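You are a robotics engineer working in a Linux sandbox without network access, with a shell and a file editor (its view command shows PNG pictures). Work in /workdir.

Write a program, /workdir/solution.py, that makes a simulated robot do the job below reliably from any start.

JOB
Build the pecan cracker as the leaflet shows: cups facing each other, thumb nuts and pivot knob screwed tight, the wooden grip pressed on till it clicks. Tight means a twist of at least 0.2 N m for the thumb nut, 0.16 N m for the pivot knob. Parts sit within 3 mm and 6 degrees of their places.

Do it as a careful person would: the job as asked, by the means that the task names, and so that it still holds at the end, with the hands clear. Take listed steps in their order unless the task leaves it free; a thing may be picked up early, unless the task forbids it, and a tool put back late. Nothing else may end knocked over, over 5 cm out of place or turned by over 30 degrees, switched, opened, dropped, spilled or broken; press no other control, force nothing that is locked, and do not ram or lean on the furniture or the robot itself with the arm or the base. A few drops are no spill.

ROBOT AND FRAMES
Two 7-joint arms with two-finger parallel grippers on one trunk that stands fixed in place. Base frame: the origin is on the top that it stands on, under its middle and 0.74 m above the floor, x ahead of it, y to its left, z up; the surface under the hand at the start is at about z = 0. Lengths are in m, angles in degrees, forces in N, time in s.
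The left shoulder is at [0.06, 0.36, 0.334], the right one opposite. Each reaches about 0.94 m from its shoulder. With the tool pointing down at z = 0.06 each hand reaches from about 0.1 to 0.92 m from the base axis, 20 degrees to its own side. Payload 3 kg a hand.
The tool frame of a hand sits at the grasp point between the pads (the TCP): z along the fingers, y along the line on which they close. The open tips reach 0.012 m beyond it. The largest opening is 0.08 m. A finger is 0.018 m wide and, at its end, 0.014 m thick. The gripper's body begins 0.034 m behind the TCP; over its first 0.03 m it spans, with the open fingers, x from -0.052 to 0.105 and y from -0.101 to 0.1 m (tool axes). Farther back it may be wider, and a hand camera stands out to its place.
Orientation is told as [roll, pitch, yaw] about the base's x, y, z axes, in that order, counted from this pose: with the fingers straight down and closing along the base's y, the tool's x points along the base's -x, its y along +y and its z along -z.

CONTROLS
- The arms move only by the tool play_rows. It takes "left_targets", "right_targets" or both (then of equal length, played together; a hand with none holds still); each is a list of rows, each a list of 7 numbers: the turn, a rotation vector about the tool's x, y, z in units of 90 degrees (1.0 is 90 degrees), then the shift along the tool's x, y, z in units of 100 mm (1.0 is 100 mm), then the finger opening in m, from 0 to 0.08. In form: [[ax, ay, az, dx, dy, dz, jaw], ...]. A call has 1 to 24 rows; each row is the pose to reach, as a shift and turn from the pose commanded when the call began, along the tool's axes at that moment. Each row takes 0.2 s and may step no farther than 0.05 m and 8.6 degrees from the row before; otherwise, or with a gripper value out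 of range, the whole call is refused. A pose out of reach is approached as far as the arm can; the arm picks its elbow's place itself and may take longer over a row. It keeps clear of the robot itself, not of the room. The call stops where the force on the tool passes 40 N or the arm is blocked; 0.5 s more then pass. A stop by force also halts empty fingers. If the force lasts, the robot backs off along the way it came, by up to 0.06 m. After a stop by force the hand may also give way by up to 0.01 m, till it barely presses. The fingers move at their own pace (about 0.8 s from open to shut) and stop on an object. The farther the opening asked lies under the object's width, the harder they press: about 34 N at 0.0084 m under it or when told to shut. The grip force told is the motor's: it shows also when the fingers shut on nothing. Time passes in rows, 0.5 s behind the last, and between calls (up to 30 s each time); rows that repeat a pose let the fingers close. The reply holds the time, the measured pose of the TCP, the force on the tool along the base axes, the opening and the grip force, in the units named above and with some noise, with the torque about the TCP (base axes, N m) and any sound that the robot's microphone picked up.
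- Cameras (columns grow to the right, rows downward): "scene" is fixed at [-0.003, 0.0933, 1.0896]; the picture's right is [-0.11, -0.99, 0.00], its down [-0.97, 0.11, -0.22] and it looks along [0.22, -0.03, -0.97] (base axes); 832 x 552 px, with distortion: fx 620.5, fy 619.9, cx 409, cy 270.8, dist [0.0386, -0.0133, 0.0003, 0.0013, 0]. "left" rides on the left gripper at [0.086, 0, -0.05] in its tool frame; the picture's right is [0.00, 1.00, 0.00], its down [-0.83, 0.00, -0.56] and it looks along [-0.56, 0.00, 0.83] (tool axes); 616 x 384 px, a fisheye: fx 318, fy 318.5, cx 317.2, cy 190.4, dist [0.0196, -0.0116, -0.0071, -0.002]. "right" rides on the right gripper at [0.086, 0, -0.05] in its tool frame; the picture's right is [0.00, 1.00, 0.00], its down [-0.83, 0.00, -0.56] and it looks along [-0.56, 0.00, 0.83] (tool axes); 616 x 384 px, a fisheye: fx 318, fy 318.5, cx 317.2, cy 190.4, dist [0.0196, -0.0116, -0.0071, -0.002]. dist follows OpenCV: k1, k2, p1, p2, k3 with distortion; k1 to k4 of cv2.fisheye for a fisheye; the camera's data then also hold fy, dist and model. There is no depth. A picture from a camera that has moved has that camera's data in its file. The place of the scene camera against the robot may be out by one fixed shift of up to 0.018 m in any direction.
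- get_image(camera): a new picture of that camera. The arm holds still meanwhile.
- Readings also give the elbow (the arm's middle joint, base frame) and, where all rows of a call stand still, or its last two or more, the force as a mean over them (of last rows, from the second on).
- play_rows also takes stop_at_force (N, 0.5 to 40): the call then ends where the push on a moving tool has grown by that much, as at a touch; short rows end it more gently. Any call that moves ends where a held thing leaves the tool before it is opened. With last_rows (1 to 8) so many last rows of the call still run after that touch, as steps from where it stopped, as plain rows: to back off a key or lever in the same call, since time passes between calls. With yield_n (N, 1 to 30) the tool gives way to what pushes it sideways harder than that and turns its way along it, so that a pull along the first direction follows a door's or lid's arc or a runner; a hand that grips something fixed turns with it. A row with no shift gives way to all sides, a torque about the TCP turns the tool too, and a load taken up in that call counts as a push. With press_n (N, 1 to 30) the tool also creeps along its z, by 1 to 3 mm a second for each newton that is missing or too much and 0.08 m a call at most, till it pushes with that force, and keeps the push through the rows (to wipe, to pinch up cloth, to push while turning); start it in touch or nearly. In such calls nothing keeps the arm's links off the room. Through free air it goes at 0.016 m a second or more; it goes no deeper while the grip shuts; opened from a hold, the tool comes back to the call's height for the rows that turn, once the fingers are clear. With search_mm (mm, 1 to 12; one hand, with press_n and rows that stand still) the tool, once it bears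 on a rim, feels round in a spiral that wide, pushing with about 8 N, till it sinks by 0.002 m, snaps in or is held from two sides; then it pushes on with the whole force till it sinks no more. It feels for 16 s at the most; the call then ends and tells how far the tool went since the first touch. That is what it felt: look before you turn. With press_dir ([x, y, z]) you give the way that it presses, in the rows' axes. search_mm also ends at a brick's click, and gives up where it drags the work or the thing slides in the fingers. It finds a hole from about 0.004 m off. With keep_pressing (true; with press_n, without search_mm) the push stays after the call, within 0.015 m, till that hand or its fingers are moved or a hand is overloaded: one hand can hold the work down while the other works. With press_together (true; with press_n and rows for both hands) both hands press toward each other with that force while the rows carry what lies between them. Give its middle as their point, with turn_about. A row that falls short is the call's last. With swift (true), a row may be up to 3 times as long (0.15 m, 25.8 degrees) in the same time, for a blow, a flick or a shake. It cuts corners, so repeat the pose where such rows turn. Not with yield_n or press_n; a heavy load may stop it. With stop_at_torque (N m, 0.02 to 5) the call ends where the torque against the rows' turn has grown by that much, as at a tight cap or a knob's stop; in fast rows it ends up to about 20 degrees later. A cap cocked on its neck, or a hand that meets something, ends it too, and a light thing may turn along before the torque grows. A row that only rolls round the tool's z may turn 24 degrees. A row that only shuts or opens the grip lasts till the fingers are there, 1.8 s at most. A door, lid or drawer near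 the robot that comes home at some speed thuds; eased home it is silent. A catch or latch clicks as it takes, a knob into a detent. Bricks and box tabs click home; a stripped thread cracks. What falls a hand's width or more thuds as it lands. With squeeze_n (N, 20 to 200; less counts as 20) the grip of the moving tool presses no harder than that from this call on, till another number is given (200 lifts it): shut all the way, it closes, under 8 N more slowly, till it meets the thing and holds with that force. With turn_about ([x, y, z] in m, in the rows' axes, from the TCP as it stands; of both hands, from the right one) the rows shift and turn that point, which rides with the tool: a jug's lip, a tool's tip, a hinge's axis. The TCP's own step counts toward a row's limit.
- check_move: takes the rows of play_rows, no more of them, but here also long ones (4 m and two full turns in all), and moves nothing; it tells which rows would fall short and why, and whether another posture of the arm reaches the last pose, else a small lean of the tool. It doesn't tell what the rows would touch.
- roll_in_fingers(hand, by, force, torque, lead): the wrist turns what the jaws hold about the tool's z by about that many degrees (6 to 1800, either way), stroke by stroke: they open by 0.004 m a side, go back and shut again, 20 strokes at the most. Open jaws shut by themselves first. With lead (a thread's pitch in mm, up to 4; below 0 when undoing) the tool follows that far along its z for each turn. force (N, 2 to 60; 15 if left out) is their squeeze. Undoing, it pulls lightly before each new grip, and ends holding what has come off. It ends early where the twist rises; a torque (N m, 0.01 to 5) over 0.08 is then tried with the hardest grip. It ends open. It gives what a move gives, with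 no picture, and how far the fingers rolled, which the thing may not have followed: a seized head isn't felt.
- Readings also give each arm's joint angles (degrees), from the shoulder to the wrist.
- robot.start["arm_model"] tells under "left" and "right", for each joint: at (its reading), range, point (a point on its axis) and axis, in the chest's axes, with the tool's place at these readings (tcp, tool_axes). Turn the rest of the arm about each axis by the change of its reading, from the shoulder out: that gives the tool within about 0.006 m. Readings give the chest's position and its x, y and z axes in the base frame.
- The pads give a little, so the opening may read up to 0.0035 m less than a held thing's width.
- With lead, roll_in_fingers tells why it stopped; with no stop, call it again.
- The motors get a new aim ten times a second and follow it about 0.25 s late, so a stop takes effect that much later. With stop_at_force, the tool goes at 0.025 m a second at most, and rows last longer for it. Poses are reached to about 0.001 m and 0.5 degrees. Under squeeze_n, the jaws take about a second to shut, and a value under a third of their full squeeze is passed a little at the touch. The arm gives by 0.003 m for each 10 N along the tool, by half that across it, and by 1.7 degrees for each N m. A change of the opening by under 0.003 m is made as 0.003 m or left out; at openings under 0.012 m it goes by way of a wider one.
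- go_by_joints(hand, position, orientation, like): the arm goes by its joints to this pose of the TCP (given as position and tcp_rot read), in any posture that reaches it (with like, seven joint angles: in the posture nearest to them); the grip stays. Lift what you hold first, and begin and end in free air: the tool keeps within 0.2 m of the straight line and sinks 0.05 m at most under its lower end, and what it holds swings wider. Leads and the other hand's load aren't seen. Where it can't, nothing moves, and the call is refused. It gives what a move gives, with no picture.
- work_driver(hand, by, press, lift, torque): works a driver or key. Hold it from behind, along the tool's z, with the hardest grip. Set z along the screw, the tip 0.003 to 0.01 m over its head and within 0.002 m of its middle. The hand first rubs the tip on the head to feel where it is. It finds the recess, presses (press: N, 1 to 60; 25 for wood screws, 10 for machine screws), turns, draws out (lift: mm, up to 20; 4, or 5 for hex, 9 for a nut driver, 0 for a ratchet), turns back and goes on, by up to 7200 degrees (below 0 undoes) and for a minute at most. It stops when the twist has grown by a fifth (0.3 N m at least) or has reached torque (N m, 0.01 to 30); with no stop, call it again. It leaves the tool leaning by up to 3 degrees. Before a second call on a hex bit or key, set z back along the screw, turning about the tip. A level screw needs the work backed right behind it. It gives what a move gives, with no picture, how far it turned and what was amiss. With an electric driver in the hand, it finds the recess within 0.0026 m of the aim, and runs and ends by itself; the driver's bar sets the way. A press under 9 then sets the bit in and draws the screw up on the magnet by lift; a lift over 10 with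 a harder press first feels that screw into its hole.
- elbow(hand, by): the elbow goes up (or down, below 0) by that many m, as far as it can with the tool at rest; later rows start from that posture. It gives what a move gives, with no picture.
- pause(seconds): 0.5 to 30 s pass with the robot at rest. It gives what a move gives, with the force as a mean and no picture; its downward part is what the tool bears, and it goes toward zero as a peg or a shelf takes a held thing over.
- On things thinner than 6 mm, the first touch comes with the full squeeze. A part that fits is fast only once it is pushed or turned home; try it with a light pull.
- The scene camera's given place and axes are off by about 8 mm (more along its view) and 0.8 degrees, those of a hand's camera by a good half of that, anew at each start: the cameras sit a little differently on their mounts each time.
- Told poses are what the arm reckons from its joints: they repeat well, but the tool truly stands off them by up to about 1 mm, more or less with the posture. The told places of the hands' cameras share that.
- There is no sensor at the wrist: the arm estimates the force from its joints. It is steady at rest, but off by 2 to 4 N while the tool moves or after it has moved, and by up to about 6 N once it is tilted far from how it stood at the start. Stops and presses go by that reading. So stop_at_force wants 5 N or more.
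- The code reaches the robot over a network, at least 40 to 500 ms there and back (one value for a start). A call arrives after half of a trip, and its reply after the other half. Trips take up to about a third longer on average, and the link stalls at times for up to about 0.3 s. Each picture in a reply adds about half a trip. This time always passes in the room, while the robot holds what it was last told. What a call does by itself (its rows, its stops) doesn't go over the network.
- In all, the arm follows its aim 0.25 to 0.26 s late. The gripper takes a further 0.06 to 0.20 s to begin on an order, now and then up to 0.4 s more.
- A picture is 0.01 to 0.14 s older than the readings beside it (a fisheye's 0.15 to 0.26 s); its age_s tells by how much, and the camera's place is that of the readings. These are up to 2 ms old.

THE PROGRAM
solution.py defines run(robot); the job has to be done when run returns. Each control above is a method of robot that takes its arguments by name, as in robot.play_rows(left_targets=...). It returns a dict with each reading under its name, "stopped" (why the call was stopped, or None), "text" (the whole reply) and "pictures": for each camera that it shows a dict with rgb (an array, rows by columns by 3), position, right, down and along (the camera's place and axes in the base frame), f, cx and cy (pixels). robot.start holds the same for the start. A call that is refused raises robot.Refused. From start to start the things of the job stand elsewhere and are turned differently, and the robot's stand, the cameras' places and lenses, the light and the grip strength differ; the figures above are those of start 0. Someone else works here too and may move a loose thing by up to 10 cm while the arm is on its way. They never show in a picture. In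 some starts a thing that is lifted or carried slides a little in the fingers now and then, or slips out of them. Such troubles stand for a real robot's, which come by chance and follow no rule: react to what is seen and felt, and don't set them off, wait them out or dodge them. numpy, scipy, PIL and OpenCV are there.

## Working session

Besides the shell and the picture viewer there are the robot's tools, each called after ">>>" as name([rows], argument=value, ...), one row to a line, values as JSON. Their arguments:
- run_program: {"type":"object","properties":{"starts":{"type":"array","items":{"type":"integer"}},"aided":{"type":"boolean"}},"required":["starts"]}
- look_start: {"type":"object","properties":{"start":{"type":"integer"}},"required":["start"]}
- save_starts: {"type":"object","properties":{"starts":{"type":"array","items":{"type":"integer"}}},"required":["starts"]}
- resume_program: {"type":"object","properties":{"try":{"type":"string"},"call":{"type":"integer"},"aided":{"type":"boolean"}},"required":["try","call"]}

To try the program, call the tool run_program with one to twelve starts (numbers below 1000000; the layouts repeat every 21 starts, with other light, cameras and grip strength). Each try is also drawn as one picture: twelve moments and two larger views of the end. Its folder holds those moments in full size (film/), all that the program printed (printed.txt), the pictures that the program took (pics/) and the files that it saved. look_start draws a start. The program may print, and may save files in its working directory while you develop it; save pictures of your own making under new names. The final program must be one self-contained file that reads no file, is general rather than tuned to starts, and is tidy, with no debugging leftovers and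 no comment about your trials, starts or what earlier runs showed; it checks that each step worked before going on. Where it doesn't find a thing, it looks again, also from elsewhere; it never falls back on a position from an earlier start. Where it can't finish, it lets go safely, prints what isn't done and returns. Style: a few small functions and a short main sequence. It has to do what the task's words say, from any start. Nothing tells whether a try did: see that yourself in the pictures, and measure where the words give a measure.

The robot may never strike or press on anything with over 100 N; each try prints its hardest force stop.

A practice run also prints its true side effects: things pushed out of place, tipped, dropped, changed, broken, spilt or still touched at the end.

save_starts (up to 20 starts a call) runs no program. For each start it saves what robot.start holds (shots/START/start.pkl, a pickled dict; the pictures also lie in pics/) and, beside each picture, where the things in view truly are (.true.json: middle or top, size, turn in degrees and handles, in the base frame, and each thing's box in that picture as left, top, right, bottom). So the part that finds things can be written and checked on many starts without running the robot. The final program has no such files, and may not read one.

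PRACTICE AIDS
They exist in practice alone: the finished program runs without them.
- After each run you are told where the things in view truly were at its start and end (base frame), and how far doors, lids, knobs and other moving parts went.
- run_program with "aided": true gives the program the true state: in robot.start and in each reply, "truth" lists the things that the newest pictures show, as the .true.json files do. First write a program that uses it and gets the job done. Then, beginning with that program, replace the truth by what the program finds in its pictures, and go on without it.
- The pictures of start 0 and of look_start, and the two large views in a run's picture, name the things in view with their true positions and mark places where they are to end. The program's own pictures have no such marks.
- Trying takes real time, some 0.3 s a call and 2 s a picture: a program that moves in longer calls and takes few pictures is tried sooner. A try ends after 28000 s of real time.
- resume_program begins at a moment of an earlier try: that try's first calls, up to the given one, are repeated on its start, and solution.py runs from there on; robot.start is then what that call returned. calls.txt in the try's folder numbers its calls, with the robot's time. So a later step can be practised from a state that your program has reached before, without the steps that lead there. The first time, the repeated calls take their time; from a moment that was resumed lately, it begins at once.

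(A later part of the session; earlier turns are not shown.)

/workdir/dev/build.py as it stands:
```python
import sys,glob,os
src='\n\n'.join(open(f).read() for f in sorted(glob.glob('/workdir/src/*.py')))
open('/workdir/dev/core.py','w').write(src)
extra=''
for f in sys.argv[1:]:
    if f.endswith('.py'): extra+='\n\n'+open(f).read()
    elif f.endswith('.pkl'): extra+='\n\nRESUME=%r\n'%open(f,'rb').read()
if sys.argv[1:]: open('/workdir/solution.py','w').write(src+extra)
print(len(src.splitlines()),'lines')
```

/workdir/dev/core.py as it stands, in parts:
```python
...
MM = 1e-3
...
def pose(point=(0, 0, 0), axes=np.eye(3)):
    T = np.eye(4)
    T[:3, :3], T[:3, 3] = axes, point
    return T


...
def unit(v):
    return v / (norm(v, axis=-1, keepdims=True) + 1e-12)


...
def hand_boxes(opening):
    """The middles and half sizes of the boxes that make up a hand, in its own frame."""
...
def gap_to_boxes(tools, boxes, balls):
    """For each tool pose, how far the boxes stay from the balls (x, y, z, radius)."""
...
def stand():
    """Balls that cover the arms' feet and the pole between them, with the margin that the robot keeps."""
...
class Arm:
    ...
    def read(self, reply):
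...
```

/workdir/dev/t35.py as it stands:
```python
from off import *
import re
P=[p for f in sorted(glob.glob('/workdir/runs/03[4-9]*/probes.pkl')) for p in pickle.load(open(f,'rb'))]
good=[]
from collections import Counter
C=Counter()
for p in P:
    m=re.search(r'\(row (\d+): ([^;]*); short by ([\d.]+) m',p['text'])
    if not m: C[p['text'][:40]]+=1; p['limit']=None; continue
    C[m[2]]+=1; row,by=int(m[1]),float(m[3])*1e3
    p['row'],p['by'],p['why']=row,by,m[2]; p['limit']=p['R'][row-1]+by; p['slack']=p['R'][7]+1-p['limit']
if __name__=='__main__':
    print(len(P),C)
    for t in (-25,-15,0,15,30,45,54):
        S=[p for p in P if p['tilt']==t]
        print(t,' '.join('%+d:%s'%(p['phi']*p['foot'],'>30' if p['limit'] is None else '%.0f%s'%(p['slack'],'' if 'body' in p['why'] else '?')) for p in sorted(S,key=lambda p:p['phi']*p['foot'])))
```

```bash
cd /workdir/dev; cat > t47.py <<'E'
from t35 import *
S=stand(); S=S[S[:,3]>.02]
for p in sorted(P,key=lambda p:p['tilt']):
    if p['tilt']<30 and p['tilt']>-20: continue
    T0=p['tools'][0]; d=unit(p['tools'][0,:3,3]-p['tools'][1,:3,3]); r=p['limit'] or p['R'][-1]
    T=pose(d*(r-p['R'][0])*MM)@T0; B=hand_boxes(p['op'])
    print(p['side'][0],p['foot'],p['tilt'],'op',p['op'],'phi %.0f rel %.0f'%(p['phi']*p['foot'],(p['yaw']-p['phi']+180)%360-180),'r %.0f'%r,'LIMIT' if p['limit'] else 'free','body %.0f fingers %.0f'%tuple(gap_to_boxes([T],(B[0][s],B[1][s]),S)[0]*1e3 for s in (slice(0,6),slice(6,12))))
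E
python3 t47.py
```

```text
l -1 -25 op 10 phi -56 rel -126 r 161 LIMIT body -7 fingers 39
l -1 -25 op 43 phi -59 rel -137 r 140 LIMIT body -4 fingers 12
l -1 -25 op 43 phi -30 rel -106 r 187 LIMIT body -3 fingers 48
l -1 -25 op 43 phi -68 rel -130 r 155 LIMIT body -7 fingers 13
l -1 -25 op 43 phi -53 rel 123 r 155 LIMIT body -5 fingers 24
l -1 -25 op 70 phi -73 rel 146 r 134 LIMIT body 3 fingers 8
l -1 -25 op 43 phi -84 rel -138 r 153 LIMIT body 2 fingers -4
l -1 -25 op 10 phi -59 rel -162 r 131 LIMIT body 2 fingers 18
r 1 -25 op 43 phi -30 rel 107 r 186 LIMIT body -4 fingers 48
r 1 -25 op 43 phi -25 rel 150 r 126 LIMIT body 2 fingers 9
r 1 -25 op 43 phi -92 rel -132 r 145 LIMIT body -1 fingers -3
r 1 -25 op 70 phi -64 rel 170 r 131 LIMIT body 3 fingers 0
r 1 -25 op 10 phi -84 rel -124 r 159 LIMIT body -4 fingers 18
l -1 30 op 10 phi -60 rel 2 r 160 LIMIT body -5 fingers 50
l -1 30 op 43 phi -56 rel -1 r 159 LIMIT body -5 fingers 50
l -1 30 op 10 phi -9 rel -20 r 153 LIMIT body -5 fingers 44
l -1 30 op 10 phi -13 rel -42 r 143 LIMIT body -1 fingers 31
l -1 30 op 70 phi -26 rel 9 r 156 LIMIT body -4 fingers 49
l -1 30 op 43 phi -53 rel -70 r 174 LIMIT body -5 fingers 36
l -1 30 op 43 phi -57 rel 69 r 182 LIMIT body -6 fingers 42
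r 1 30 op 70 phi -67 rel 66 r 170 LIMIT body -6 fingers 22
r 1 30 op 70 phi -66 rel -16 r 161 LIMIT body -4 fingers 23
r 1 30 op 43 phi -56 rel -37 r 148 LIMIT body -1 fingers 22
r 1 30 op 10 phi -36 rel 69 r 169 LIMIT body -7 fingers 48
r 1 30 op 43 phi -35 rel -9 r 157 LIMIT body -5 fingers 48
r 1 30 op 70 phi -26 rel -39 r 141 LIMIT body -1 fingers 12
r 1 30 op 43 phi -78 rel -73 r 189 LIMIT body -6 fingers 28
l 1 45 op 43 phi 86 rel 50 r 152 LIMIT body -5 fingers 3
l 1 45 op 43 phi 109 rel -36 r 126 free body -5 fingers -17
l 1 45 op 10 phi 105 rel 39 r 163 LIMIT body -10 fingers 12
l 1 45 op 43 phi 123 rel -46 r 144 free body -3 fingers -17
l 1 45 op 70 phi 103 rel -41 r 134 free body 4 fingers -15
l 1 45 op 43 phi -44 rel -36 r 130 LIMIT body 1 fingers 6
l 1 45 op 43 phi 59 rel -17 r 123 LIMIT body -4 fingers 11
l 1 45 op 43 phi 25 rel 2 r 123 LIMIT body -2 fingers 18
l 1 45 op 10 phi 85 rel 43 r 141 LIMIT body -5 fingers 5
l 1 45 op 43 phi -46 rel -31 r 132 LIMIT body 1 fingers 9
l 1 45 op 70 phi 116 rel 35 r 170 LIMIT body -12 fingers -10
l 1 45 op 43 phi 66 rel 23 r 124 LIMIT body -4 fingers -6
l 1 45 op 10 phi 120 rel 44 r 189 LIMIT body -13 fingers 27
l 1 45 op 70 phi 86 rel 48 r 149 LIMIT body -5 fingers -8
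l 1 45 op 70 phi 29 rel 54 r 126 free body -10 fingers -9
l 1 45 op 43 phi 42 rel 7 r 122 LIMIT body -4 fingers 14
l 1 45 op 43 phi 40 rel 44 r 122 free body 2 fingers -4
l 1 45 op 70 phi 115 rel -37 r 134 free body -2 fingers -18
r -1 45 op 43 phi 45 rel 31 r 123 LIMIT body -2 fingers 4
r -1 45 op 43 phi 49 rel 29 r 123 LIMIT body -2 fingers 5
r -1 45 op 43 phi 71 rel 26 r 124 LIMIT body -5 fingers 7
r -1 45 op 43 phi 113 rel -35 r 167 LIMIT body -15 fingers 1
r -1 45 op 43 phi 123 rel -18 r 160 free body -3 fingers -12
r -1 45 op 70 phi 93 rel 33 r 128 free body -2 fingers -1
r -1 45 op 43 phi 123 rel 21 r 142 free body -5 fingers -12
r -1 45 op 43 phi 54 rel 15 r 123 LIMIT body -4 fingers 13
r -1 45 op 70 phi 49 rel 41 r 121 LIMIT body -2 fingers -8
r -1 45 op 43 phi -48 rel -35 r 133 LIMIT body 1 fingers 11
r -1 45 op 43 phi -30 rel 15 r 131 LIMIT body -1 fingers 19
r -1 45 op 43 phi 125 rel 41 r 142 free body -6 fingers -19
r -1 45 op 43 phi 81 rel -43 r 134 LIMIT body -4 fingers -17
r -1 45 op 43 phi -56 rel 24 r 134 LIMIT body -1 fingers 13
r -1 45 op 10 phi 89 rel 34 r 124 LIMIT body -5 fingers -13
r -1 45 op 43 phi 40 rel 8 r 123 LIMIT body -3 fingers 16
r -1 45 op 10 phi -42 rel -3 r 131 LIMIT body 0 fingers 24
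r -1 45 op 70 phi 89 rel 45 r 136 free body 10 fingers -0
r -1 45 op 70 phi -17 rel 44 r 126 LIMIT body 4 fingers -7
r -1 45 op 70 phi -76 rel -53 r 142 free body 5 fingers -0
r -1 45 op 43 phi 97 rel 38 r 124 free body -5 fingers -20
l 1 54 op 10 phi 44 rel 6 r 106 free body -2 fingers -2
l 1 54 op 10 phi 52 rel 0 r 108 free body 1 fingers 1
l 1 54 op 43 phi 50 rel 33 r 124 free body 13 fingers 1
l 1 54 op 43 phi 46 rel -31 r 109 LIMIT body -2 fingers -9
l 1 54 op 10 phi 35 rel 21 r 109 LIMIT body -0 fingers -2
l 1 54 op 70 phi 110 rel 25 r 148 free body -8 fingers -19
l 1 54 op 70 phi -5 rel -20 r 113 LIMIT body 1 fingers 0
l 1 54 op 70 phi 33 rel 47 r 130 free body 11 fingers -5
l 1 54 op 43 phi 91 rel -6 r 110 free body -1 fingers -24
l 1 54 op 43 phi -46 rel -49 r 126 free body -7 fingers -4
l 1 54 op 70 phi 62 rel -23 r 112 free body 3 fingers -2
l 1 54 op 10 phi 98 rel 12 r 114 free body -0 fingers -23
l 1 54 op 70 phi 65 rel -2 r 106 LIMIT body -1 fingers -11
l 1 54 op 43 phi 95 rel -14 r 114 free body 1 fingers -19
l 1 54 op 10 phi -35 rel -24 r 116 LIMIT body -1 fingers 4
l 1 54 op 43 phi -19 rel 20 r 113 LIMIT body 0 fingers 1
l 1 54 op 70 phi 17 rel -26 r 110 LIMIT body -1 fingers -6
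l 1 54 op 70 phi -46 rel -0 r 115 LIMIT body 1 fingers 10
l 1 54 op 43 phi -59 rel -32 r 126 free body 7 fingers 1
l 1 54 op 43 phi 77 rel -1 r 108 free body -2 fingers -16
l 1 54 op 43 phi 39 rel -22 r 109 LIMIT body -1 fingers -3
l 1 54 op 43 phi -42 rel 9 r 114 LIMIT body 0 fingers 6
l 1 54 op 10 phi -61 rel -21 r 120 LIMIT body -1 fingers 4
l 1 54 op 43 phi -19 rel 31 r 115 LIMIT body 1 fingers -3
l 1 54 op 70 phi 57 rel -30 r 116 free body 6 fingers -5
l 1 54 op 10 phi -51 rel -31 r 119 LIMIT body 0 fingers 3
l 1 54 op 43 phi -67 rel 54 r 130 free body 1 fingers -2
l 1 54 op 10 phi 32 rel -2 r 106 LIMIT body -1 fingers 0
l 1 54 op 70 phi 10 rel -42 r 118 LIMIT body 8 fingers -10
l 1 54 op 43 phi 45 rel -28 r 109 LIMIT body -2 fingers -7
l 1 54 op 43 phi 4 rel -11 r 110 LIMIT body -0 fingers 3
l 1 54 op 70 phi -56 rel -5 r 117 LIMIT body -0 fingers 1
l 1 54 op 10 phi 66 rel -18 r 112 free body 4 fingers 0
l 1 54 op 70 phi -3 rel 7 r 109 LIMIT body 0 fingers 5
l 1 54 op 10 phi -40 rel -41 r 117 LIMIT body 1 fingers 2
l 1 54 op 43 phi 25 rel -32 r 111 LIMIT body 0 fingers -6
l 1 54 op 43 phi -9 rel -1 r 110 LIMIT body 1 fingers 7
l 1 54 op 43 phi 122 rel 37 r 176 LIMIT body -17 fingers -1
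l 1 54 op 10 phi -42 rel -29 r 117 LIMIT body 0 fingers 2
l 1 54 op 43 phi 10 rel 5 r 107 LIMIT body -1 fingers 3
l 1 54 op 43 phi 89 rel -41 r 128 free body 13 fingers -7
l 1 54 op 10 phi 99 rel 34 r 142 LIMIT body -6 fingers -3
l 1 54 op 43 phi 108 rel -26 r 118 free body 1 fingers -20
l 1 54 op 43 phi 68 rel 2 r 108 free body -1 fingers -13
l 1 54 op 43 phi 120 rel 13 r 152 free body 2 fingers -13
l 1 54 op 10 phi 21 rel -52 r 122 LIMIT body -1 fingers 8
l 1 54 op 43 phi -12 rel 50 r 116 LIMIT body 1 fingers -10
l 1 54 op 10 phi -26 rel 19 r 114 LIMIT body 0 fingers 4
l 1 54 op 43 phi 29 rel -14 r 108 LIMIT body -1 fingers -0
l 1 54 op 10 phi 120 rel 51 r 200 free body -19 fingers 36
l 1 54 op 43 phi -65 rel 3 r 116 LIMIT body -1 fingers -2
l 1 54 op 70 phi -69 rel -11 r 119 LIMIT body -1 fingers -19
l 1 54 op 10 phi -7 rel -4 r 111 LIMIT body 2 fingers 6
l 1 54 op 70 phi -56 rel -40 r 136 free body 11 fingers 2
l 1 54 op 10 phi 48 rel 15 r 110 free body 1 fingers 0
l 1 54 op 43 phi 37 rel 25 r 114 free body 4 fingers -3
l 1 54 op 43 phi 90 rel -32 r 124 free body 9 fingers -8
l 1 54 op 43 phi 71 rel 7 r 110 free body -1 fingers -16
l 1 54 op 43 phi 62 rel 45 r 130 free body -0 fingers 1
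l 1 54 op 10 phi 9 rel -37 r 111 LIMIT body -0 fingers -1
l 1 54 op 70 phi 6 rel 51 r 122 LIMIT body 1 fingers -12
l 1 54 op 70 phi -66 rel 24 r 120 LIMIT body -1 fingers 2
l 1 54 op 70 phi 89 rel 1 r 108 free body -4 fingers -28
l 1 54 op 43 phi 57 rel 32 r 124 free body 14 fingers 1
l 1 54 op 70 phi 46 rel -49 r 122 free body 6 fingers -12
l 1 54 op 10 phi -61 rel -5 r 118 LIMIT body 0 fingers 6
l 1 54 op 70 phi 122 rel -45 r 144 free body 15 fingers -24
l 1 54 op 70 phi 103 rel -25 r 120 free body 4 fingers -15
l 1 54 op 43 phi 90 rel -38 r 126 free body 11 fingers -8
l 1 54 op 70 phi -31 rel 22 r 115 LIMIT body 1 fingers 2
l 1 54 op 10 phi -72 rel 35 r 121 LIMIT body -0 fingers 2
l 1 54 op 43 phi 39 rel -27 r 110 LIMIT body 0 fingers -5
l 1 54 op 70 phi -10 rel 32 r 113 LIMIT body 1 fingers -8
l 1 54 op 43 phi -35 rel 45 r 117 LIMIT body 2 fingers -6
l 1 54 op 70 phi -40 rel -26 r 122 free body 5 fingers -1
l 1 54 op 10 phi 39 rel -32 r 110 LIMIT body -0 fingers -3
l 1 54 op 10 phi 120 rel -37 r 132 free body 10 fingers -20
l 1 54 op 43 phi 44 rel 9 r 110 free body 2 fingers 1
l 1 54 op 70 phi 84 rel 52 r 147 LIMIT body -12 fingers -12
l 1 54 op 43 phi 34 rel -9 r 107 LIMIT body -1 fingers 1
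l 1 54 op 43 phi 118 rel -26 r 126 free body 8 fingers -24
l 1 54 op 43 phi 27 rel -35 r 110 LIMIT body -1 fingers -9
l 1 54 op 43 phi -15 rel 12 r 112 LIMIT body 1 fingers 5
l 1 54 op 43 phi 26 rel -45 r 113 LIMIT body 3 fingers -11
l 1 54 op 70 phi 3 rel -14 r 111 LIMIT body 0 fingers 3
l 1 54 op 10 phi 55 rel -15 r 108 free body -2 fingers -2
l 1 54 op 70 phi -55 rel 2 r 116 LIMIT body 1 fingers 5
l 1 54 op 43 phi 53 rel -36 r 116 free body 6 fingers -4
l 1 54 op 10 phi -57 rel 5 r 116 LIMIT body 1 fingers 7
l 1 54 op 10 phi -75 rel 20 r 121 LIMIT body 0 fingers -2
l 1 54 op 70 phi -24 rel -49 r 129 LIMIT body 2 fingers -7
l 1 54 op 10 phi -43 rel 50 r 117 LIMIT body 1 fingers 1
r -1 54 op 43 phi 74 rel 19 r 116 free body 5 fingers -6
r -1 54 op 43 phi 62 rel -41 r 130 free body 5 fingers 3
r -1 54 op 43 phi -65 rel 11 r 120 LIMIT body 1 fingers -4
r -1 54 op 70 phi -17 rel 21 r 114 LIMIT body -0 fingers -0
r -1 54 op 10 phi 17 rel -7 r 107 LIMIT body -1 fingers 1
r -1 54 op 10 phi 95 rel -51 r 162 LIMIT body -11 fingers 11
r -1 54 op 10 phi 123 rel -36 r 176 LIMIT body -16 fingers 11
r -1 54 op 43 phi 76 rel 10 r 112 free body 2 fingers -17
r -1 54 op 70 phi -21 rel 44 r 124 LIMIT body 9 fingers -8
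r -1 54 op 70 phi -30 rel -26 r 115 LIMIT body 1 fingers -1
r -1 54 op 43 phi -64 rel 17 r 120 LIMIT body -1 fingers -5
r -1 54 op 43 phi -3 rel -43 r 113 LIMIT body 1 fingers -8
r -1 54 op 43 phi -20 rel 13 r 113 LIMIT body 1 fingers 3
r -1 54 op 70 phi 57 rel -42 r 136 free body 9 fingers 2
r -1 54 op 43 phi 21 rel 52 r 123 LIMIT body -2 fingers -4
r -1 54 op 70 phi 49 rel 11 r 107 LIMIT body 1 fingers 1
r -1 54 op 10 phi 37 rel 45 r 109 LIMIT body 3 fingers -6
r -1 54 op 43 phi -52 rel -45 r 122 free body 5 fingers -4
r -1 54 op 43 phi -3 rel 22 r 112 LIMIT body -0 fingers -1
r -1 54 op 43 phi 79 rel -32 r 122 free body 3 fingers -24
r -1 54 op 10 phi 58 rel 49 r 118 free body 3 fingers 2
r -1 54 op 10 phi 38 rel -16 r 106 free body -1 fingers -5
r -1 54 op 70 phi -45 rel -21 r 117 LIMIT body 1 fingers 4
r -1 54 op 43 phi 102 rel -20 r 126 free body -4 fingers -23
r -1 54 op 70 phi 73 rel 5 r 106 free body -3 fingers -23
r -1 54 op 43 phi 51 rel -36 r 124 free body 9 fingers -1
r -1 54 op 10 phi 113 rel 27 r 122 free body 4 fingers -25
r -1 54 op 43 phi 80 rel -50 r 139 LIMIT body -12 fingers -11
r -1 54 op 70 phi -32 rel 42 r 128 free body 13 fingers -5
r -1 54 op 43 phi -5 rel -7 r 109 LIMIT body 0 fingers 5
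r -1 54 op 43 phi 108 rel -45 r 172 free body -13 fingers 7
r -1 54 op 43 phi 105 rel 15 r 112 free body -3 fingers -24
r -1 54 op 70 phi 30 rel 35 r 110 LIMIT body -1 fingers -12
r -1 54 op 43 phi 105 rel -17 r 130 free body -1 fingers -23
r -1 54 op 43 phi 49 rel -36 r 124 free body 10 fingers -0
r -1 54 op 43 phi 21 rel -26 r 110 LIMIT body -0 fingers -6
r -1 54 op 10 phi 119 rel 28 r 128 free body 8 fingers -21
r -1 54 op 70 phi 64 rel -25 r 124 free body 12 fingers -11
r -1 54 op 70 phi 123 rel -28 r 176 free body -3 fingers -12
r -1 54 op 43 phi 59 rel 16 r 108 free body -1 fingers -3
r -1 54 op 43 phi 104 rel -1 r 120 free body 6 fingers -24
r -1 54 op 10 phi 8 rel 33 r 112 LIMIT body 1 fingers -0
r -1 54 op 10 phi -21 rel 19 r 114 LIMIT body 0 fingers 4
r -1 54 op 43 phi 39 rel 23 r 109 LIMIT body -1 fingers -4
r -1 54 op 43 phi -17 rel 49 r 123 LIMIT body -1 fingers -2
r -1 54 op 43 phi -44 rel -4 r 114 LIMIT body 1 fingers 8
r -1 54 op 70 phi 79 rel -7 r 108 free body -3 fingers -29
r -1 54 op 70 phi -0 rel -51 r 122 LIMIT body 1 fingers -13
r -1 54 op 43 phi 109 rel 8 r 122 free body 8 fingers -21
r -1 54 op 43 phi 11 rel -51 r 114 LIMIT body -4 fingers -12
r -1 54 op 43 phi 28 rel -5 r 106 LIMIT body -1 fingers 1
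r -1 54 op 70 phi -49 rel 39 r 132 free body 11 fingers -2
r -1 54 op 43 phi 99 rel 55 r 130 free body 0 fingers -26
r -1 54 op 10 phi -60 rel -20 r 118 LIMIT body -1 fingers 4
r -1 54 op 10 phi 120 rel 24 r 130 free body 9 fingers -19
r -1 54 op 70 phi 36 rel 18 r 108 LIMIT body -2 fingers -3
r -1 54 op 43 phi -74 rel -16 r 119 LIMIT body -1 fingers -5
r -1 54 op 70 phi 113 rel -31 r 154 free body -17 fingers -20
r -1 54 op 70 phi 67 rel -1 r 104 free body -4 fingers -24
r -1 54 op 43 phi 68 rel 12 r 112 free body 2 fingers -7
r -1 54 op 43 phi -34 rel 5 r 114 LIMIT body 1 fingers 6
r -1 54 op 70 phi 2 rel -38 r 112 LIMIT body 0 fingers -12
r -1 54 op 70 phi 65 rel 46 r 136 free body 20 fingers 0
r -1 54 op 43 phi 37 rel 1 r 106 LIMIT body -1 fingers 1
r -1 54 op 43 phi 10 rel -36 r 111 LIMIT body -0 fingers -8
r -1 54 op 10 phi 8 rel 42 r 111 LIMIT body 0 fingers -2
r -1 54 op 70 phi 56 rel 7 r 106 LIMIT body -1 fingers -1
r -1 54 op 43 phi 15 rel -6 r 107 LIMIT body -0 fingers 2
r -1 54 op 70 phi 33 rel -18 r 112 free body 3 fingers -1
r -1 54 op 10 phi 60 rel -43 r 116 free body -5 fingers -2
r -1 54 op 70 phi -71 rel -53 r 140 free body 10 fingers -1
r -1 54 op 43 phi 30 rel 10 r 108 LIMIT body 0 fingers 1
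r -1 54 op 43 phi 99 rel -34 r 142 LIMIT body -6 fingers -16
r -1 54 op 43 phi -36 rel 22 r 117 LIMIT body 1 fingers 0
r -1 54 op 70 phi -50 rel -44 r 122 free body 4 fingers -11
r -1 54 op 43 phi 36 rel -30 r 116 free body 5 fingers -4
r -1 54 op 43 phi 43 rel -27 r 118 free body 9 fingers -0
r -1 54 op 43 phi -22 rel -35 r 115 LIMIT body 1 fingers -4
r -1 54 op 70 phi 81 rel -15 r 114 free body 2 fingers -27
r -1 54 op 70 phi -47 rel 10 r 117 LIMIT body 0 fingers 5
r -1 54 op 70 phi 53 rel 45 r 126 free body 16 fingers -7
r -1 54 op 10 phi 93 rel -46 r 152 LIMIT body -8 fingers 2
r -1 54 op 70 phi -4 rel -24 r 112 LIMIT body -0 fingers -3
r -1 54 op 43 phi -13 rel 54 r 132 LIMIT body -3 fingers 4
r -1 54 op 43 phi 12 rel 17 r 110 LIMIT body 0 fingers 1
r -1 54 op 10 phi -2 rel -32 r 112 LIMIT body -1 fingers -0
r -1 54 op 10 phi -11 rel 52 r 129 LIMIT body -2 fingers 15
r -1 54 op 43 phi 59 rel 26 r 112 free body 1 fingers -4
r -1 54 op 43 phi 100 rel -53 r 174 LIMIT body -11 fingers 11
```

```bash
cd /workdir; python3 dev/build.py dev/spy.py; cat > dev/verdict.py <<'E'
import sys,glob,re
for d in sorted(glob.glob('/workdir/runs/%s_*'%sys.argv[1]),key=lambda d:int(d.split('start')[1])):
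    print(d.split('/')[-1],'|',' ; '.join(open(d+'/printed.txt').read().strip().splitlines())[:400])
E
```

```text
1876 lines
```

>>> run_program(starts=[126,127,128,129,130,131,134,135,136,137,138,146])

```text
start 126: the program ran to its end; ended at 1720 s after 1103 calls; force stops 0; side effects: none; picture: runs/038_start126/film.png
truly, at the start (base frame, m): cracker base middle [0.355, 0.05, 0.038], turned -90.0 degrees; shell pan middle [0.456, 0.353, 0.006], turned -100.0 degrees; anvil block middle [0.239, 0.307, 0.016], turned -154.0 degrees; ram bar middle [0.147, 0.066, 0.017], turned 159.0 degrees; keeper plate middle [0.117, 0.19, 0.004], turned 15.0 degrees; pivot spacer middle [0.235, -0.096, 0.01], turned -140.0 degrees; cracker lever middle [0.312, -0.176, 0.013], turned -76.0 degrees; toggle link middle [0.514, -0.288, 0.004], turned 125.0 degrees; shell guard middle [0.294, 0.393, 0.029], turned -109.0 degrees; thumb nut middle [0.488, 0.179, 0.007], turned 45.0 degrees; thumb nut middle [0.464, 0.109, 0.007], turned 91.0 degrees; thumb nut middle [0.411, 0.276, 0.007], turned -102.0 degrees; pivot knob middle [0.174, -0.038, 0.008], turned 146.0 degrees; lever grip middle [0.026, -0.18, 0.014], turned -23.0 degrees; leaflet middle [0.631, 0.019, 0.133], turned -90.0 degrees
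truly, at the end (base frame, m): cracker base middle [0.355, 0.05, 0.038], turned -90.0 degrees; shell pan middle [0.354, 0.103, 0.033], turned -90.0 degrees; anvil block middle [0.355, 0.149, 0.043], turned -90.0 degrees; ram bar middle [0.355, 0.034, 0.056], turned -90.0 degrees; keeper plate middle [0.355, 0.037, 0.062], turned 90.0 degrees; pivot spacer middle [0.396, -0.06, 0.037], turned -4.0 degrees; cracker lever middle [0.324, -0.059, 0.06], turned -90.0 degrees; toggle link middle [0.355, -0.032, 0.061], turned 90.0 degrees; shell guard middle [0.354, 0.103, 0.06], turned -90.0 degrees; thumb nut middle [0.327, 0.037, 0.073], turned -86.0 degrees; thumb nut middle [0.355, 0.154, 0.066], turned -63.0 degrees; thumb nut middle [0.383, 0.037, 0.073], turned -118.0 degrees; pivot knob middle [0.396, -0.06, 0.065], turned 89.0 degrees; lever grip middle [0.246, -0.059, 0.077], turned -60.0 degrees
grip: it is not where it was
shell guard: it is not down in its seat

start 127: the program ran to its end; ended at 1899 s after 1112 calls; force stops 0; side effects: none; picture: runs/038_start127/film.png
truly, at the start (base frame, m): cracker base middle [0.378, 0.134, 0.038], turned 94.0 degrees; shell pan middle [0.454, 0.509, 0.006], turned 135.0 degrees; anvil block middle [0.298, 0.436, 0.016], turned -99.0 degrees; ram bar middle [0.099, 0.155, 0.017], turned 134.0 degrees; keeper plate middle [0.131, -0.188, 0.004], turned 138.0 degrees; pivot spacer middle [0.329, -0.151, 0.01], turned -49.0 degrees; cracker lever middle [0.37, -0.078, 0.013], turned -85.0 degrees; toggle link middle [0.327, -0.241, 0.004], turned -4.0 degrees; shell guard middle [0.24, 0.547, 0.029], turned 85.0 degrees; thumb nut middle [0.516, 0.422, 0.007], turned -136.0 degrees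; thumb nut middle [0.36, 0.399, 0.007], turned 170.0 degrees; thumb nut middle [0.184, 0.41, 0.007], turned 53.0 degrees; pivot knob middle [0.229, 0.2, 0.008], turned -40.0 degrees; lever grip middle [0.162, 0.017, 0.014], turned 115.0 degrees; leaflet middle [0.628, 0.089, 0.133], turned -80.0 degrees
truly, at the end (base frame, m): cracker base middle [0.378, 0.134, 0.038], turned 94.0 degrees; shell pan middle [0.382, 0.08, 0.033], turned 94.0 degrees; anvil block middle [0.386, 0.036, 0.043], turned 94.0 degrees; ram bar middle [0.377, 0.149, 0.056], turned 94.0 degrees; keeper plate middle [0.378, 0.148, 0.062], turned -86.0 degrees; pivot spacer middle [0.329, 0.241, 0.037], turned 92.0 degrees; cracker lever middle [0.4, 0.245, 0.06], turned 94.0 degrees; toggle link middle [0.372, 0.215, 0.061], turned 94.0 degrees; shell guard middle [0.382, 0.08, 0.06], turned 94.0 degrees; thumb nut middle [0.405, 0.149, 0.073], turned -103.0 degrees; thumb nut middle [0.386, 0.03, 0.066], turned 109.0 degrees; thumb nut middle [0.349, 0.145, 0.073], turned -140.0 degrees; pivot knob middle [0.328, 0.24, 0.065], turned 33.0 degrees; lever grip middle [0.478, 0.25, 0.077], turned 125.0 degrees

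start 128: the program ran to its end; ended at 1855 s after 1031 calls; force stops 0; side effects: none; picture: runs/038_start128/film.png
truly, at the start (base frame, m): cracker base middle [0.366, 0.033, 0.038], turned -93.0 degrees; shell pan middle [0.142, 0.148, 0.006], turned 82.0 degrees; anvil block middle [0.373, 0.312, 0.016], turned 60.0 degrees; ram bar middle [0.168, -0.108, 0.017], turned -171.0 degrees; keeper plate middle [0.145, 0.035, 0.004], turned 63.0 degrees; pivot spacer middle [0.265, -0.192, 0.01], turned -60.0 degrees; cracker lever middle [0.389, -0.174, 0.013], turned -84.0 degrees; toggle link middle [0.408, -0.335, 0.004], turned -102.0 degrees; shell guard middle [0.366, 0.43, 0.029], turned -77.0 degrees; thumb nut middle [0.096, 0.217, 0.007], turned 140.0 degrees; thumb nut middle [0.285, 0.327, 0.007], turned 102.0 degrees; thumb nut middle [0.463, 0.287, 0.007], turned -51.0 degrees; pivot knob middle [0.067, -0.125, 0.008], turned 166.0 degrees; lever grip middle [0.098, -0.23, 0.014], turned -117.0 degrees; leaflet middle [0.604, 0.126, 0.133], turned -90.0 degrees
truly, at the end (base frame, m): cracker base middle [0.365, 0.033, 0.038], turned -93.0 degrees; shell pan middle [0.369, 0.087, 0.033], turned 87.0 degrees; anvil block middle [0.371, 0.131, 0.043], turned -94.0 degrees; ram bar middle [0.365, 0.017, 0.056], turned -93.0 degrees; keeper plate middle [0.365, 0.02, 0.062], turned 87.0 degrees; pivot spacer middle [0.401, -0.079, 0.037], turned 73.0 degrees; cracker lever middle [0.33, -0.075, 0.06], turned -94.0 degrees; toggle link middle [0.361, -0.05, 0.061], turned -93.0 degrees; shell guard middle [0.368, 0.087, 0.06], turned 87.0 degrees; thumb nut middle [0.371, 0.137, 0.066], turned 37.0 degrees; thumb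 nut middle [0.393, 0.018, 0.073], turned 42.0 degrees; thumb nut middle [0.337, 0.021, 0.073], turned 140.0 degrees; pivot knob middle [0.401, -0.079, 0.065], turned 61.0 degrees; lever grip middle [0.252, -0.07, 0.077], turned -63.0 degrees
toggle link: it is not where it was

start 129: the program ran to its end; ended at 1847 s after 1061 calls; force stops 0; side effects: none; picture: runs/038_start129/film.png
truly, at the start (base frame, m): cracker base middle [0.347, -0.04, 0.038], turned -103.0 degrees; shell pan middle [0.092, 0.084, 0.006], turned 109.0 degrees; anvil block middle [0.525, 0.243, 0.016], turned -50.0 degrees; ram bar middle [0.14, -0.178, 0.017], turned 4.0 degrees; keeper plate middle [0.042, -0.225, 0.004], turned -23.0 degrees; pivot spacer middle [0.244, -0.253, 0.01], turned -44.0 degrees; cracker lever middle [0.368, -0.255, 0.013], turned -90.0 degrees; toggle link middle [0.514, -0.338, 0.004], turned 80.0 degrees; shell guard middle [0.238, 0.215, 0.029], turned 81.0 degrees; thumb nut middle [0.121, 0.207, 0.007], turned -53.0 degrees; thumb nut middle [0.106, -0.041, 0.007], turned 106.0 degrees; thumb nut middle [0.324, 0.215, 0.007], turned -12.0 degrees; pivot knob middle [0.334, -0.347, 0.008], turned 12.0 degrees; lever grip middle [0.179, -0.244, 0.014], turned 154.0 degrees; leaflet middle [0.637, -0.046, 0.133], turned -93.0 degrees
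truly, at the end (base frame, m): cracker base middle [0.347, -0.04, 0.038], turned -104.0 degrees; shell pan middle [0.359, 0.013, 0.033], turned 77.0 degrees; anvil block middle [0.369, 0.056, 0.043], turned -104.0 degrees; ram bar middle [0.343, -0.055, 0.056], turned -104.0 degrees; keeper plate middle [0.344, -0.052, 0.062], turned -103.0 degrees; pivot spacer middle [0.362, -0.156, 0.037], turned 123.0 degrees; cracker lever middle [0.293, -0.139, 0.06], turned -104.0 degrees; toggle link middle [0.327, -0.12, 0.061], turned 77.0 degrees; shell guard middle [0.359, 0.014, 0.06], turned 77.0 degrees; thumb nut middle [0.371, -0.059, 0.073], turned 179.0 degrees; thumb nut middle [0.371, 0.061, 0.066], turned 104.0 degrees; thumb nut middle [0.316, -0.046, 0.073], turned 2.0 degrees; pivot knob middle [0.362, -0.157, 0.065], turned 113.0 degrees; lever grip middle [0.217, -0.121, 0.077], turned 54.0 degrees

start 130: the program ran to its end; ended at 1776 s after 1067 calls; force stops 0; side effects: none; picture: runs/038_start130/film.png
truly, at the start (base frame, m): cracker base middle [0.364, -0.123, 0.038], turned -85.0 degrees; shell pan middle [0.427, 0.235, 0.006], turned -108.0 degrees; anvil block middle [0.292, 0.164, 0.016], turned 22.0 degrees; ram bar middle [0.166, -0.109, 0.017], turned 3.0 degrees; keeper plate middle [0.105, -0.218, 0.004], turned -47.0 degrees; pivot spacer middle [0.158, -0.497, 0.01], turned 2.0 degrees; cracker lever middle [0.348, -0.462, 0.013], turned -89.0 degrees; toggle link middle [0.419, -0.348, 0.004], turned -42.0 degrees; shell guard middle [0.153, 0.016, 0.029], turned 13.0 degrees; thumb nut middle [0.237, -0.221, 0.007], turned 75.0 degrees; thumb nut middle [0.307, 0.1, 0.007], turned 52.0 degrees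; pivot knob middle [0.335, -0.348, 0.008], turned -119.0 degrees; lever grip middle [0.321, -0.574, 0.014], turned -143.0 degrees; leaflet middle [0.606, -0.146, 0.133], turned -88.0 degrees
truly, at the end (base frame, m): cracker base middle [0.364, -0.123, 0.038], turned -86.0 degrees; shell pan middle [0.359, -0.069, 0.033], turned 94.0 degrees; anvil block middle [0.357, -0.024, 0.043], turned -85.0 degrees; ram bar middle [0.366, -0.138, 0.056], turned -86.0 degrees; keeper plate middle [0.365, -0.137, 0.062], turned -85.0 degrees; pivot spacer middle [0.415, -0.23, 0.037], turned -46.0 degrees; cracker lever middle [0.343, -0.235, 0.06], turned -86.0 degrees; toggle link middle [0.37, -0.205, 0.061], turned 95.0 degrees; shell guard middle [0.36, -0.068, 0.06], turned 95.0 degrees; thumb nut middle [0.393, -0.134, 0.073], turned 1.0 degrees; thumb nut middle [0.337, -0.138, 0.073], turned -1.0 degrees; thumb nut middle [0.356, -0.019, 0.066], turned 52.0 degrees; pivot knob middle [0.414, -0.23, 0.065], turned -33.0 degrees; lever grip middle [0.266, -0.24, 0.077], turned -41.0 degrees
thumb nut: it is not where it was
shell guard: it is not at its seat

start 131: the program ran to its end; ended at 1880 s after 1158 calls; force stops 0; side effects: none; picture: runs/038_start131/film.png
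truly, at the start (base frame, m): cracker base middle [0.355, 0.05, 0.038], turned -90.0 degrees; shell pan middle [0.435, 0.321, 0.006], turned -106.0 degrees; anvil block middle [0.259, 0.468, 0.016], turned 7.0 degrees; ram bar middle [0.207, 0.092, 0.017], turned 14.0 degrees; keeper plate middle [0.134, 0.195, 0.004], turned -23.0 degrees; pivot spacer middle [0.175, -0.002, 0.01], turned -73.0 degrees; cracker lever middle [0.48, -0.023, 0.013], turned 5.0 degrees; toggle link middle [0.144, -0.167, 0.004], turned 48.0 degrees; shell guard middle [0.53, 0.436, 0.029], turned -132.0 degrees; thumb nut middle [0.317, 0.424, 0.007], turned -11.0 degrees; thumb nut middle [0.306, 0.337, 0.007], turned -147.0 degrees; thumb nut middle [0.494, 0.146, 0.007], turned 90.0 degrees; pivot knob middle [0.291, -0.365, 0.008], turned 2.0 degrees; lever grip middle [0.468, -0.225, 0.014], turned 62.0 degrees; leaflet middle [0.635, 0.153, 0.133], turned -88.0 degrees
truly, at the end (base frame, m): cracker base middle [0.355, 0.05, 0.038], turned -90.0 degrees; shell pan middle [0.355, 0.105, 0.033], turned 90.0 degrees; anvil block middle [0.355, 0.15, 0.043], turned -90.0 degrees; ram bar middle [0.355, 0.035, 0.056], turned -90.0 degrees; keeper plate middle [0.354, 0.037, 0.062], turned -90.0 degrees; pivot spacer middle [0.397, -0.06, 0.037], turned 30.0 degrees; cracker lever middle [0.325, -0.059, 0.06], turned -90.0 degrees; toggle link middle [0.355, -0.032, 0.061], turned 90.0 degrees; shell guard middle [0.355, 0.104, 0.06], turned 90.0 degrees; thumb nut middle [0.355, 0.154, 0.066], turned -75.0 degrees; thumb nut middle [0.383, 0.037, 0.073], turned -167.0 degrees; thumb nut middle [0.327, 0.037, 0.073], turned -152.0 degrees; pivot knob middle [0.397, -0.06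, 0.065], turned -167.0 degrees; lever grip middle [0.247, -0.059, 0.077], turned -45.0 degrees
keeper plate: it slipped out of the fingers
thumb nut: it slipped out of the fingers
thumb nut: it slipped out of the fingers

start 134: the program ran to its end; ended at 1813 s after 1113 calls; force stops 0; side effects: none; picture: runs/038_start134/film.png
truly, at the start (base frame, m): cracker base middle [0.337, -0.162, 0.038], turned -91.0 degrees; shell pan middle [0.371, 0.101, 0.006], turned 1.0 degrees; anvil block middle [0.127, 0.08, 0.016], turned -157.0 degrees; ram bar middle [0.107, -0.123, 0.017], turned -176.0 degrees; keeper plate middle [0.291, 0.074, 0.004], turned 145.0 degrees; pivot spacer middle [0.38, -0.517, 0.01], turned -23.0 degrees; cracker lever middle [0.368, -0.355, 0.013], turned -90.0 degrees; toggle link middle [0.238, -0.559, 0.004], turned -129.0 degrees; shell guard middle [0.488, 0.075, 0.029], turned -52.0 degrees; thumb nut middle [0.245, 0.219, 0.007], turned 21.0 degrees; thumb nut middle [0.482, -0.043, 0.007], turned -129.0 degrees; thumb nut middle [0.402, 0.224, 0.007], turned 135.0 degrees; pivot knob middle [0.312, -0.414, 0.008], turned 112.0 degrees; lever grip middle [0.239, -0.399, 0.014], turned -8.0 degrees; leaflet middle [0.653, -0.203, 0.133], turned -89.0 degrees
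truly, at the end (base frame, m): cracker base middle [0.337, -0.162, 0.038], turned -91.0 degrees; shell pan middle [0.337, -0.108, 0.033], turned -91.0 degrees; anvil block middle [0.338, -0.064, 0.043], turned -91.0 degrees; ram bar middle [0.336, -0.178, 0.056], turned -91.0 degrees; keeper plate middle [0.336, -0.176, 0.062], turned -92.0 degrees; pivot spacer middle [0.376, -0.274, 0.037], turned -159.0 degrees; cracker lever middle [0.305, -0.272, 0.06], turned -91.0 degrees; toggle link middle [0.336, -0.246, 0.061], turned 89.0 degrees; shell guard middle [0.338, -0.109, 0.06], turned -92.0 degrees; thumb nut middle [0.339, -0.058, 0.066], turned -176.0 degrees; thumb nut middle [0.364, -0.176, 0.073], turned -4.0 degrees; thumb nut middle [0.308, -0.175, 0.073], turned -91.0 degrees; pivot knob middle [0.376, -0.273, 0.065], turned -154.0 degrees; lever grip middle [0.227, -0.272, 0.077], turned 80.0 degrees
shell pan: it is not where it was

start 135: the program ran to its end; ended at 1705 s after 1068 calls; force stops 1, the hardest at 40 N; side effects: none; picture: runs/038_start135/film.png
truly, at the start (base frame, m): cracker base middle [0.326, -0.061, 0.038], turned -92.0 degrees; shell pan middle [0.118, 0.056, 0.006], turned 78.0 degrees; anvil block middle [0.177, -0.053, 0.016], turned -169.0 degrees; keeper plate middle [0.197, -0.301, 0.004], turned 176.0 degrees; pivot spacer middle [0.349, -0.415, 0.01], turned -26.0 degrees; cracker lever middle [0.399, -0.254, 0.013], turned -91.0 degrees; toggle link middle [0.23, -0.417, 0.004], turned -32.0 degrees; shell guard middle [0.439, 0.181, 0.029], turned 28.0 degrees; thumb nut middle [0.359, 0.219, 0.007], turned 128.0 degrees; thumb nut middle [0.463, 0.021, 0.007], turned -17.0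 degrees; thumb nut middle [0.363, 0.272, 0.007], turned -101.0 degrees; pivot knob middle [0.184, -0.209, 0.008], turned -83.0 degrees; lever grip middle [0.331, -0.32, 0.014], turned 73.0 degrees; leaflet middle [0.651, -0.112, 0.133], turned -86.0 degrees
truly, at the end (base frame, m): cracker base middle [0.325, -0.061, 0.038], turned -92.0 degrees; shell pan middle [0.328, -0.008, 0.033], turned 88.0 degrees; anvil block middle [0.329, 0.038, 0.043], turned -92.0 degrees; ram bar middle [0.324, -0.077, 0.056], turned -92.0 degrees; keeper plate middle [0.324, -0.076, 0.062], turned 88.0 degrees; pivot spacer middle [0.363, -0.173, 0.037], turned 18.0 degrees; cracker lever middle [0.29, -0.17, 0.06], turned -92.0 degrees; toggle link middle [0.321, -0.143, 0.061], turned -93.0 degrees; shell guard middle [0.329, -0.008, 0.06], turned 88.0 degrees; thumb nut middle [0.296, -0.073, 0.073], turned 163.0 degrees; thumb nut middle [0.352, -0.076, 0.073], turned 135.0 degrees; thumb nut middle [0.329, 0.042, 0.066], turned 4.0 degrees; pivot knob middle [0.362, -0.173, 0.065], turned -38.0 degrees; lever grip middle [0.212, -0.168, 0.077], turned 78.0 degrees

start 136: the program ran to its end; ended at 1972 s after 975 calls; force stops 0; side effects: none; picture: runs/038_start136/film.png
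truly, at the start (base frame, m): cracker base middle [0.389, 0.045, 0.038], turned -82.0 degrees; shell pan middle [0.351, 0.301, 0.006], turned -63.0 degrees; anvil block middle [0.254, 0.336, 0.016], turned -179.0 degrees; ram bar middle [0.217, 0.062, 0.017], turned -45.0 degrees; keeper plate middle [0.171, 0.17, 0.004], turned 178.0 degrees; pivot spacer middle [0.24, -0.203, 0.01], turned 112.0 degrees; cracker lever middle [0.387, -0.151, 0.013], turned -91.0 degrees; toggle link middle [0.097, -0.023, 0.004], turned -148.0 degrees; shell guard middle [0.261, 0.478, 0.029], turned 117.0 degrees; thumb nut middle [0.108, 0.23, 0.007], turned 18.0 degrees; thumb nut middle [0.253, 0.142, 0.007], turned 167.0 degrees; thumb nut middle [0.453, 0.315, 0.007], turned 44.0 degrees; pivot knob middle [0.351, -0.27, 0.008], turned -36.0 degrees; lever grip middle [0.228, -0.136, 0.014], turned 131.0 degrees; leaflet middle [0.647, 0.082, 0.133], turned -91.0 degrees
truly, at the end (base frame, m): cracker base middle [0.389, 0.045, 0.038], turned -82.0 degrees; shell pan middle [0.381, 0.098, 0.033], turned 98.0 degrees; anvil block middle [0.376, 0.143, 0.043], turned -83.0 degrees; ram bar middle [0.391, 0.029, 0.056], turned -82.0 degrees; keeper plate middle [0.391, 0.032, 0.062], turned -83.0 degrees; pivot spacer middle [0.445, -0.058, 0.037], turned 46.0 degrees; cracker lever middle [0.374, -0.068, 0.06], turned -82.0 degrees; toggle link middle [0.4, -0.038, 0.061], turned -83.0 degrees; shell guard middle [0.381, 0.097, 0.06], turned 98.0 degrees; thumb nut middle [0.375, 0.148, 0.066], turned -69.0 degrees; thumb nut middle [0.418, 0.036, 0.073], turned -21.0 degrees; thumb nut middle [0.363, 0.028, 0.073], turned 147.0 degrees; pivot knob middle [0.445,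 -0.059, 0.065], turned 52.0 degrees; lever grip middle [0.296, -0.079, 0.077], turned -49.0 degrees

start 137: the program ran to its end; ended at 1805 s after 1119 calls; force stops 0; side effects: none; picture: runs/038_start137/film.png
truly, at the start (base frame, m): cracker base middle [0.389, -0.009, 0.038], turned -101.0 degrees; shell pan middle [0.464, 0.238, 0.006], turned -65.0 degrees; anvil block middle [0.341, 0.402, 0.016], turned -139.0 degrees; ram bar middle [0.314, 0.282, 0.017], turned -10.0 degrees; keeper plate middle [0.291, -0.34, 0.004], turned 62.0 degrees; pivot spacer middle [0.147, 0.008, 0.01], turned 177.0 degrees; cracker lever middle [0.346, -0.247, 0.013], turned -95.0 degrees; toggle link middle [0.226, 0.041, 0.004], turned -69.0 degrees; shell guard middle [0.423, 0.34, 0.029], turned -8.0 degrees; thumb nut middle [0.091, 0.174, 0.007], turned -161.0 degrees; thumb nut middle [0.229, 0.142, 0.007], turned 79.0 degrees; thumb nut middle [0.184, 0.267, 0.007], turned -100.0 degrees; pivot knob middle [0.132, 0.068, 0.008], turned -128.0 degrees; lever grip middle [0.148, -0.252, 0.014], turned -158.0 degrees; leaflet middle [0.627, -0.04, 0.133], turned -92.0 degrees
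truly, at the end (base frame, m): cracker base middle [0.388, -0.009, 0.038], turned -102.0 degrees; shell pan middle [0.399, 0.044, 0.033], turned -101.0 degrees; anvil block middle [0.407, 0.087, 0.043], turned -101.0 degrees; ram bar middle [0.385, -0.025, 0.056], turned -102.0 degrees; keeper plate middle [0.385, -0.022, 0.062], turned 78.0 degrees; pivot spacer middle [0.407, -0.126, 0.037], turned -88.0 degrees; cracker lever middle [0.337, -0.111, 0.06], turned -102.0 degrees; toggle link middle [0.372, -0.09, 0.061], turned -101.0 degrees; shell guard middle [0.399, 0.045, 0.06], turned 78.0 degrees; thumb nut middle [0.409, 0.093, 0.066], turned 36.0 degrees; thumb nut middle [0.358, -0.016, 0.073], turned 158.0 degrees; thumb nut middle [0.413, -0.027, 0.073], turned 87.0 degrees; pivot knob middle [0.407, -0.125, 0.065], turned -150.0 degrees; lever grip middle [0.261, -0.095, 0.077], turned -72.0 degrees
keeper plate: it is not where it was
shell guard: it is not down in its seat

start 138: the program ran to its end; ended at 1684 s after 1009 calls; force stops 0; side effects: none; picture: runs/038_start138/film.png
truly, at the start (base frame, m): cracker base middle [0.355, 0.05, 0.038], turned -90.0 degrees; shell pan middle [0.248, 0.38, 0.006], turned -16.0 degrees; anvil block middle [0.34, 0.341, 0.016], turned -99.0 degrees; ram bar middle [0.124, 0.189, 0.017], turned 104.0 degrees; keeper plate middle [0.295, -0.247, 0.004], turned 72.0 degrees; pivot spacer middle [0.216, -0.289, 0.01], turned 19.0 degrees; cracker lever middle [0.485, -0.105, 0.013], turned 10.0 degrees; toggle link middle [0.424, -0.3, 0.004], turned 79.0 degrees; shell guard middle [0.211, 0.219, 0.029], turned 0.0 degrees; thumb nut middle [0.148, 0.0, 0.007], turned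 159.0 degrees; thumb nut middle [0.47, 0.275, 0.007], turned 50.0 degrees; thumb nut middle [0.298, -0.179, 0.007], turned -15.0 degrees; pivot knob middle [0.217, 0.014, 0.008], turned 64.0 degrees; lever grip middle [0.307, -0.392, 0.014], turned 110.0 degrees; leaflet middle [0.638, 0.131, 0.133], turned -93.0 degrees
truly, at the end (base frame, m): cracker base middle [0.355, 0.05, 0.038], turned -90.0 degrees; shell pan middle [0.354, 0.104, 0.033], turned -90.0 degrees; anvil block middle [0.355, 0.149, 0.043], turned -90.0 degrees; ram bar middle [0.355, 0.035, 0.056], turned -90.0 degrees; keeper plate middle [0.354, 0.036, 0.062], turned -90.0 degrees; pivot spacer middle [0.397, -0.06, 0.037], turned -101.0 degrees; cracker lever middle [0.325, -0.06, 0.06], turned -90.0 degrees; toggle link middle [0.355, -0.033, 0.061], turned 90.0 degrees; shell guard middle [0.356, 0.103, 0.06], turned -90.0 degrees; thumb nut middle [0.383, 0.037, 0.073], turned -152.0 degrees; thumb nut middle [0.327, 0.037, 0.073], turned 126.0 degrees; thumb nut middle [0.355, 0.154, 0.066], turned 164.0 degrees; pivot knob middle [0.397, -0.06, 0.065], turned 153.0 degrees; lever grip middle [0.247, -0.06, 0.077], turned 75.0 degrees
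pivot knob: it is not where it was

start 146: the program ran to its end; ended at 1777 s after 1057 calls; force stops 0; side effects: none; picture: runs/038_start146/film.png
truly, at the start (base frame, m): cracker base middle [0.351, 0.057, 0.038], turned -89.0 degrees; shell pan middle [0.125, 0.155, 0.006], turned 65.0 degrees; anvil block middle [0.186, 0.402, 0.016], turned 125.0 degrees; ram bar middle [0.468, 0.072, 0.017], turned -88.0 degrees; keeper plate middle [0.336, -0.159, 0.004], turned 130.0 degrees; pivot spacer middle [0.461, -0.15, 0.01], turned -77.0 degrees; cracker lever middle [0.243, -0.245, 0.013], turned 87.0 degrees; toggle link middle [0.238, -0.165, 0.004], turned 24.0 degrees; shell guard middle [0.526, 0.322, 0.029], turned -5.0 degrees; thumb nut middle [0.259, 0.335, 0.007], turned 82.0 degrees; thumb nut middle [0.399, 0.331, 0.007], turned -31.0 degrees; thumb nut middle [0.377, 0.274, 0.007], turned -126.0 degrees; pivot knob middle [0.116, -0.185, 0.008], turned 103.0 degrees; lever grip middle [0.211, -0.073, 0.014], turned 91.0 degrees; leaflet middle [0.612, 0.038, 0.133], turned -92.0 degrees
truly, at the end (base frame, m): cracker base middle [0.351, 0.057, 0.038], turned -89.0 degrees; shell pan middle [0.349, 0.11, 0.033], turned 91.0 degrees; anvil block middle [0.349, 0.155, 0.043], turned -89.0 degrees; ram bar middle [0.351, 0.041, 0.056], turned -89.0 degrees; keeper plate middle [0.352, 0.044, 0.062], turned 91.0 degrees; pivot spacer middle [0.395, -0.052, 0.037], turned -62.0 degrees; cracker lever middle [0.324, -0.053, 0.06], turned -89.0 degrees; toggle link middle [0.353, -0.026, 0.061], turned 91.0 degrees; shell guard middle [0.35, 0.111, 0.06], turned -89.0 degrees; thumb nut middle [0.379, 0.045, 0.073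], turned 16.0 degrees; thumb nut middle [0.349, 0.161, 0.066], turned 119.0 degrees; thumb nut middle [0.323, 0.044, 0.073], turned -49.0 degrees; pivot knob middle [0.395, -0.052, 0.065], turned -33.0 degrees; lever grip middle [0.246, -0.055, 0.077], turned -70.0 degrees
spacer: it is not where it was
```

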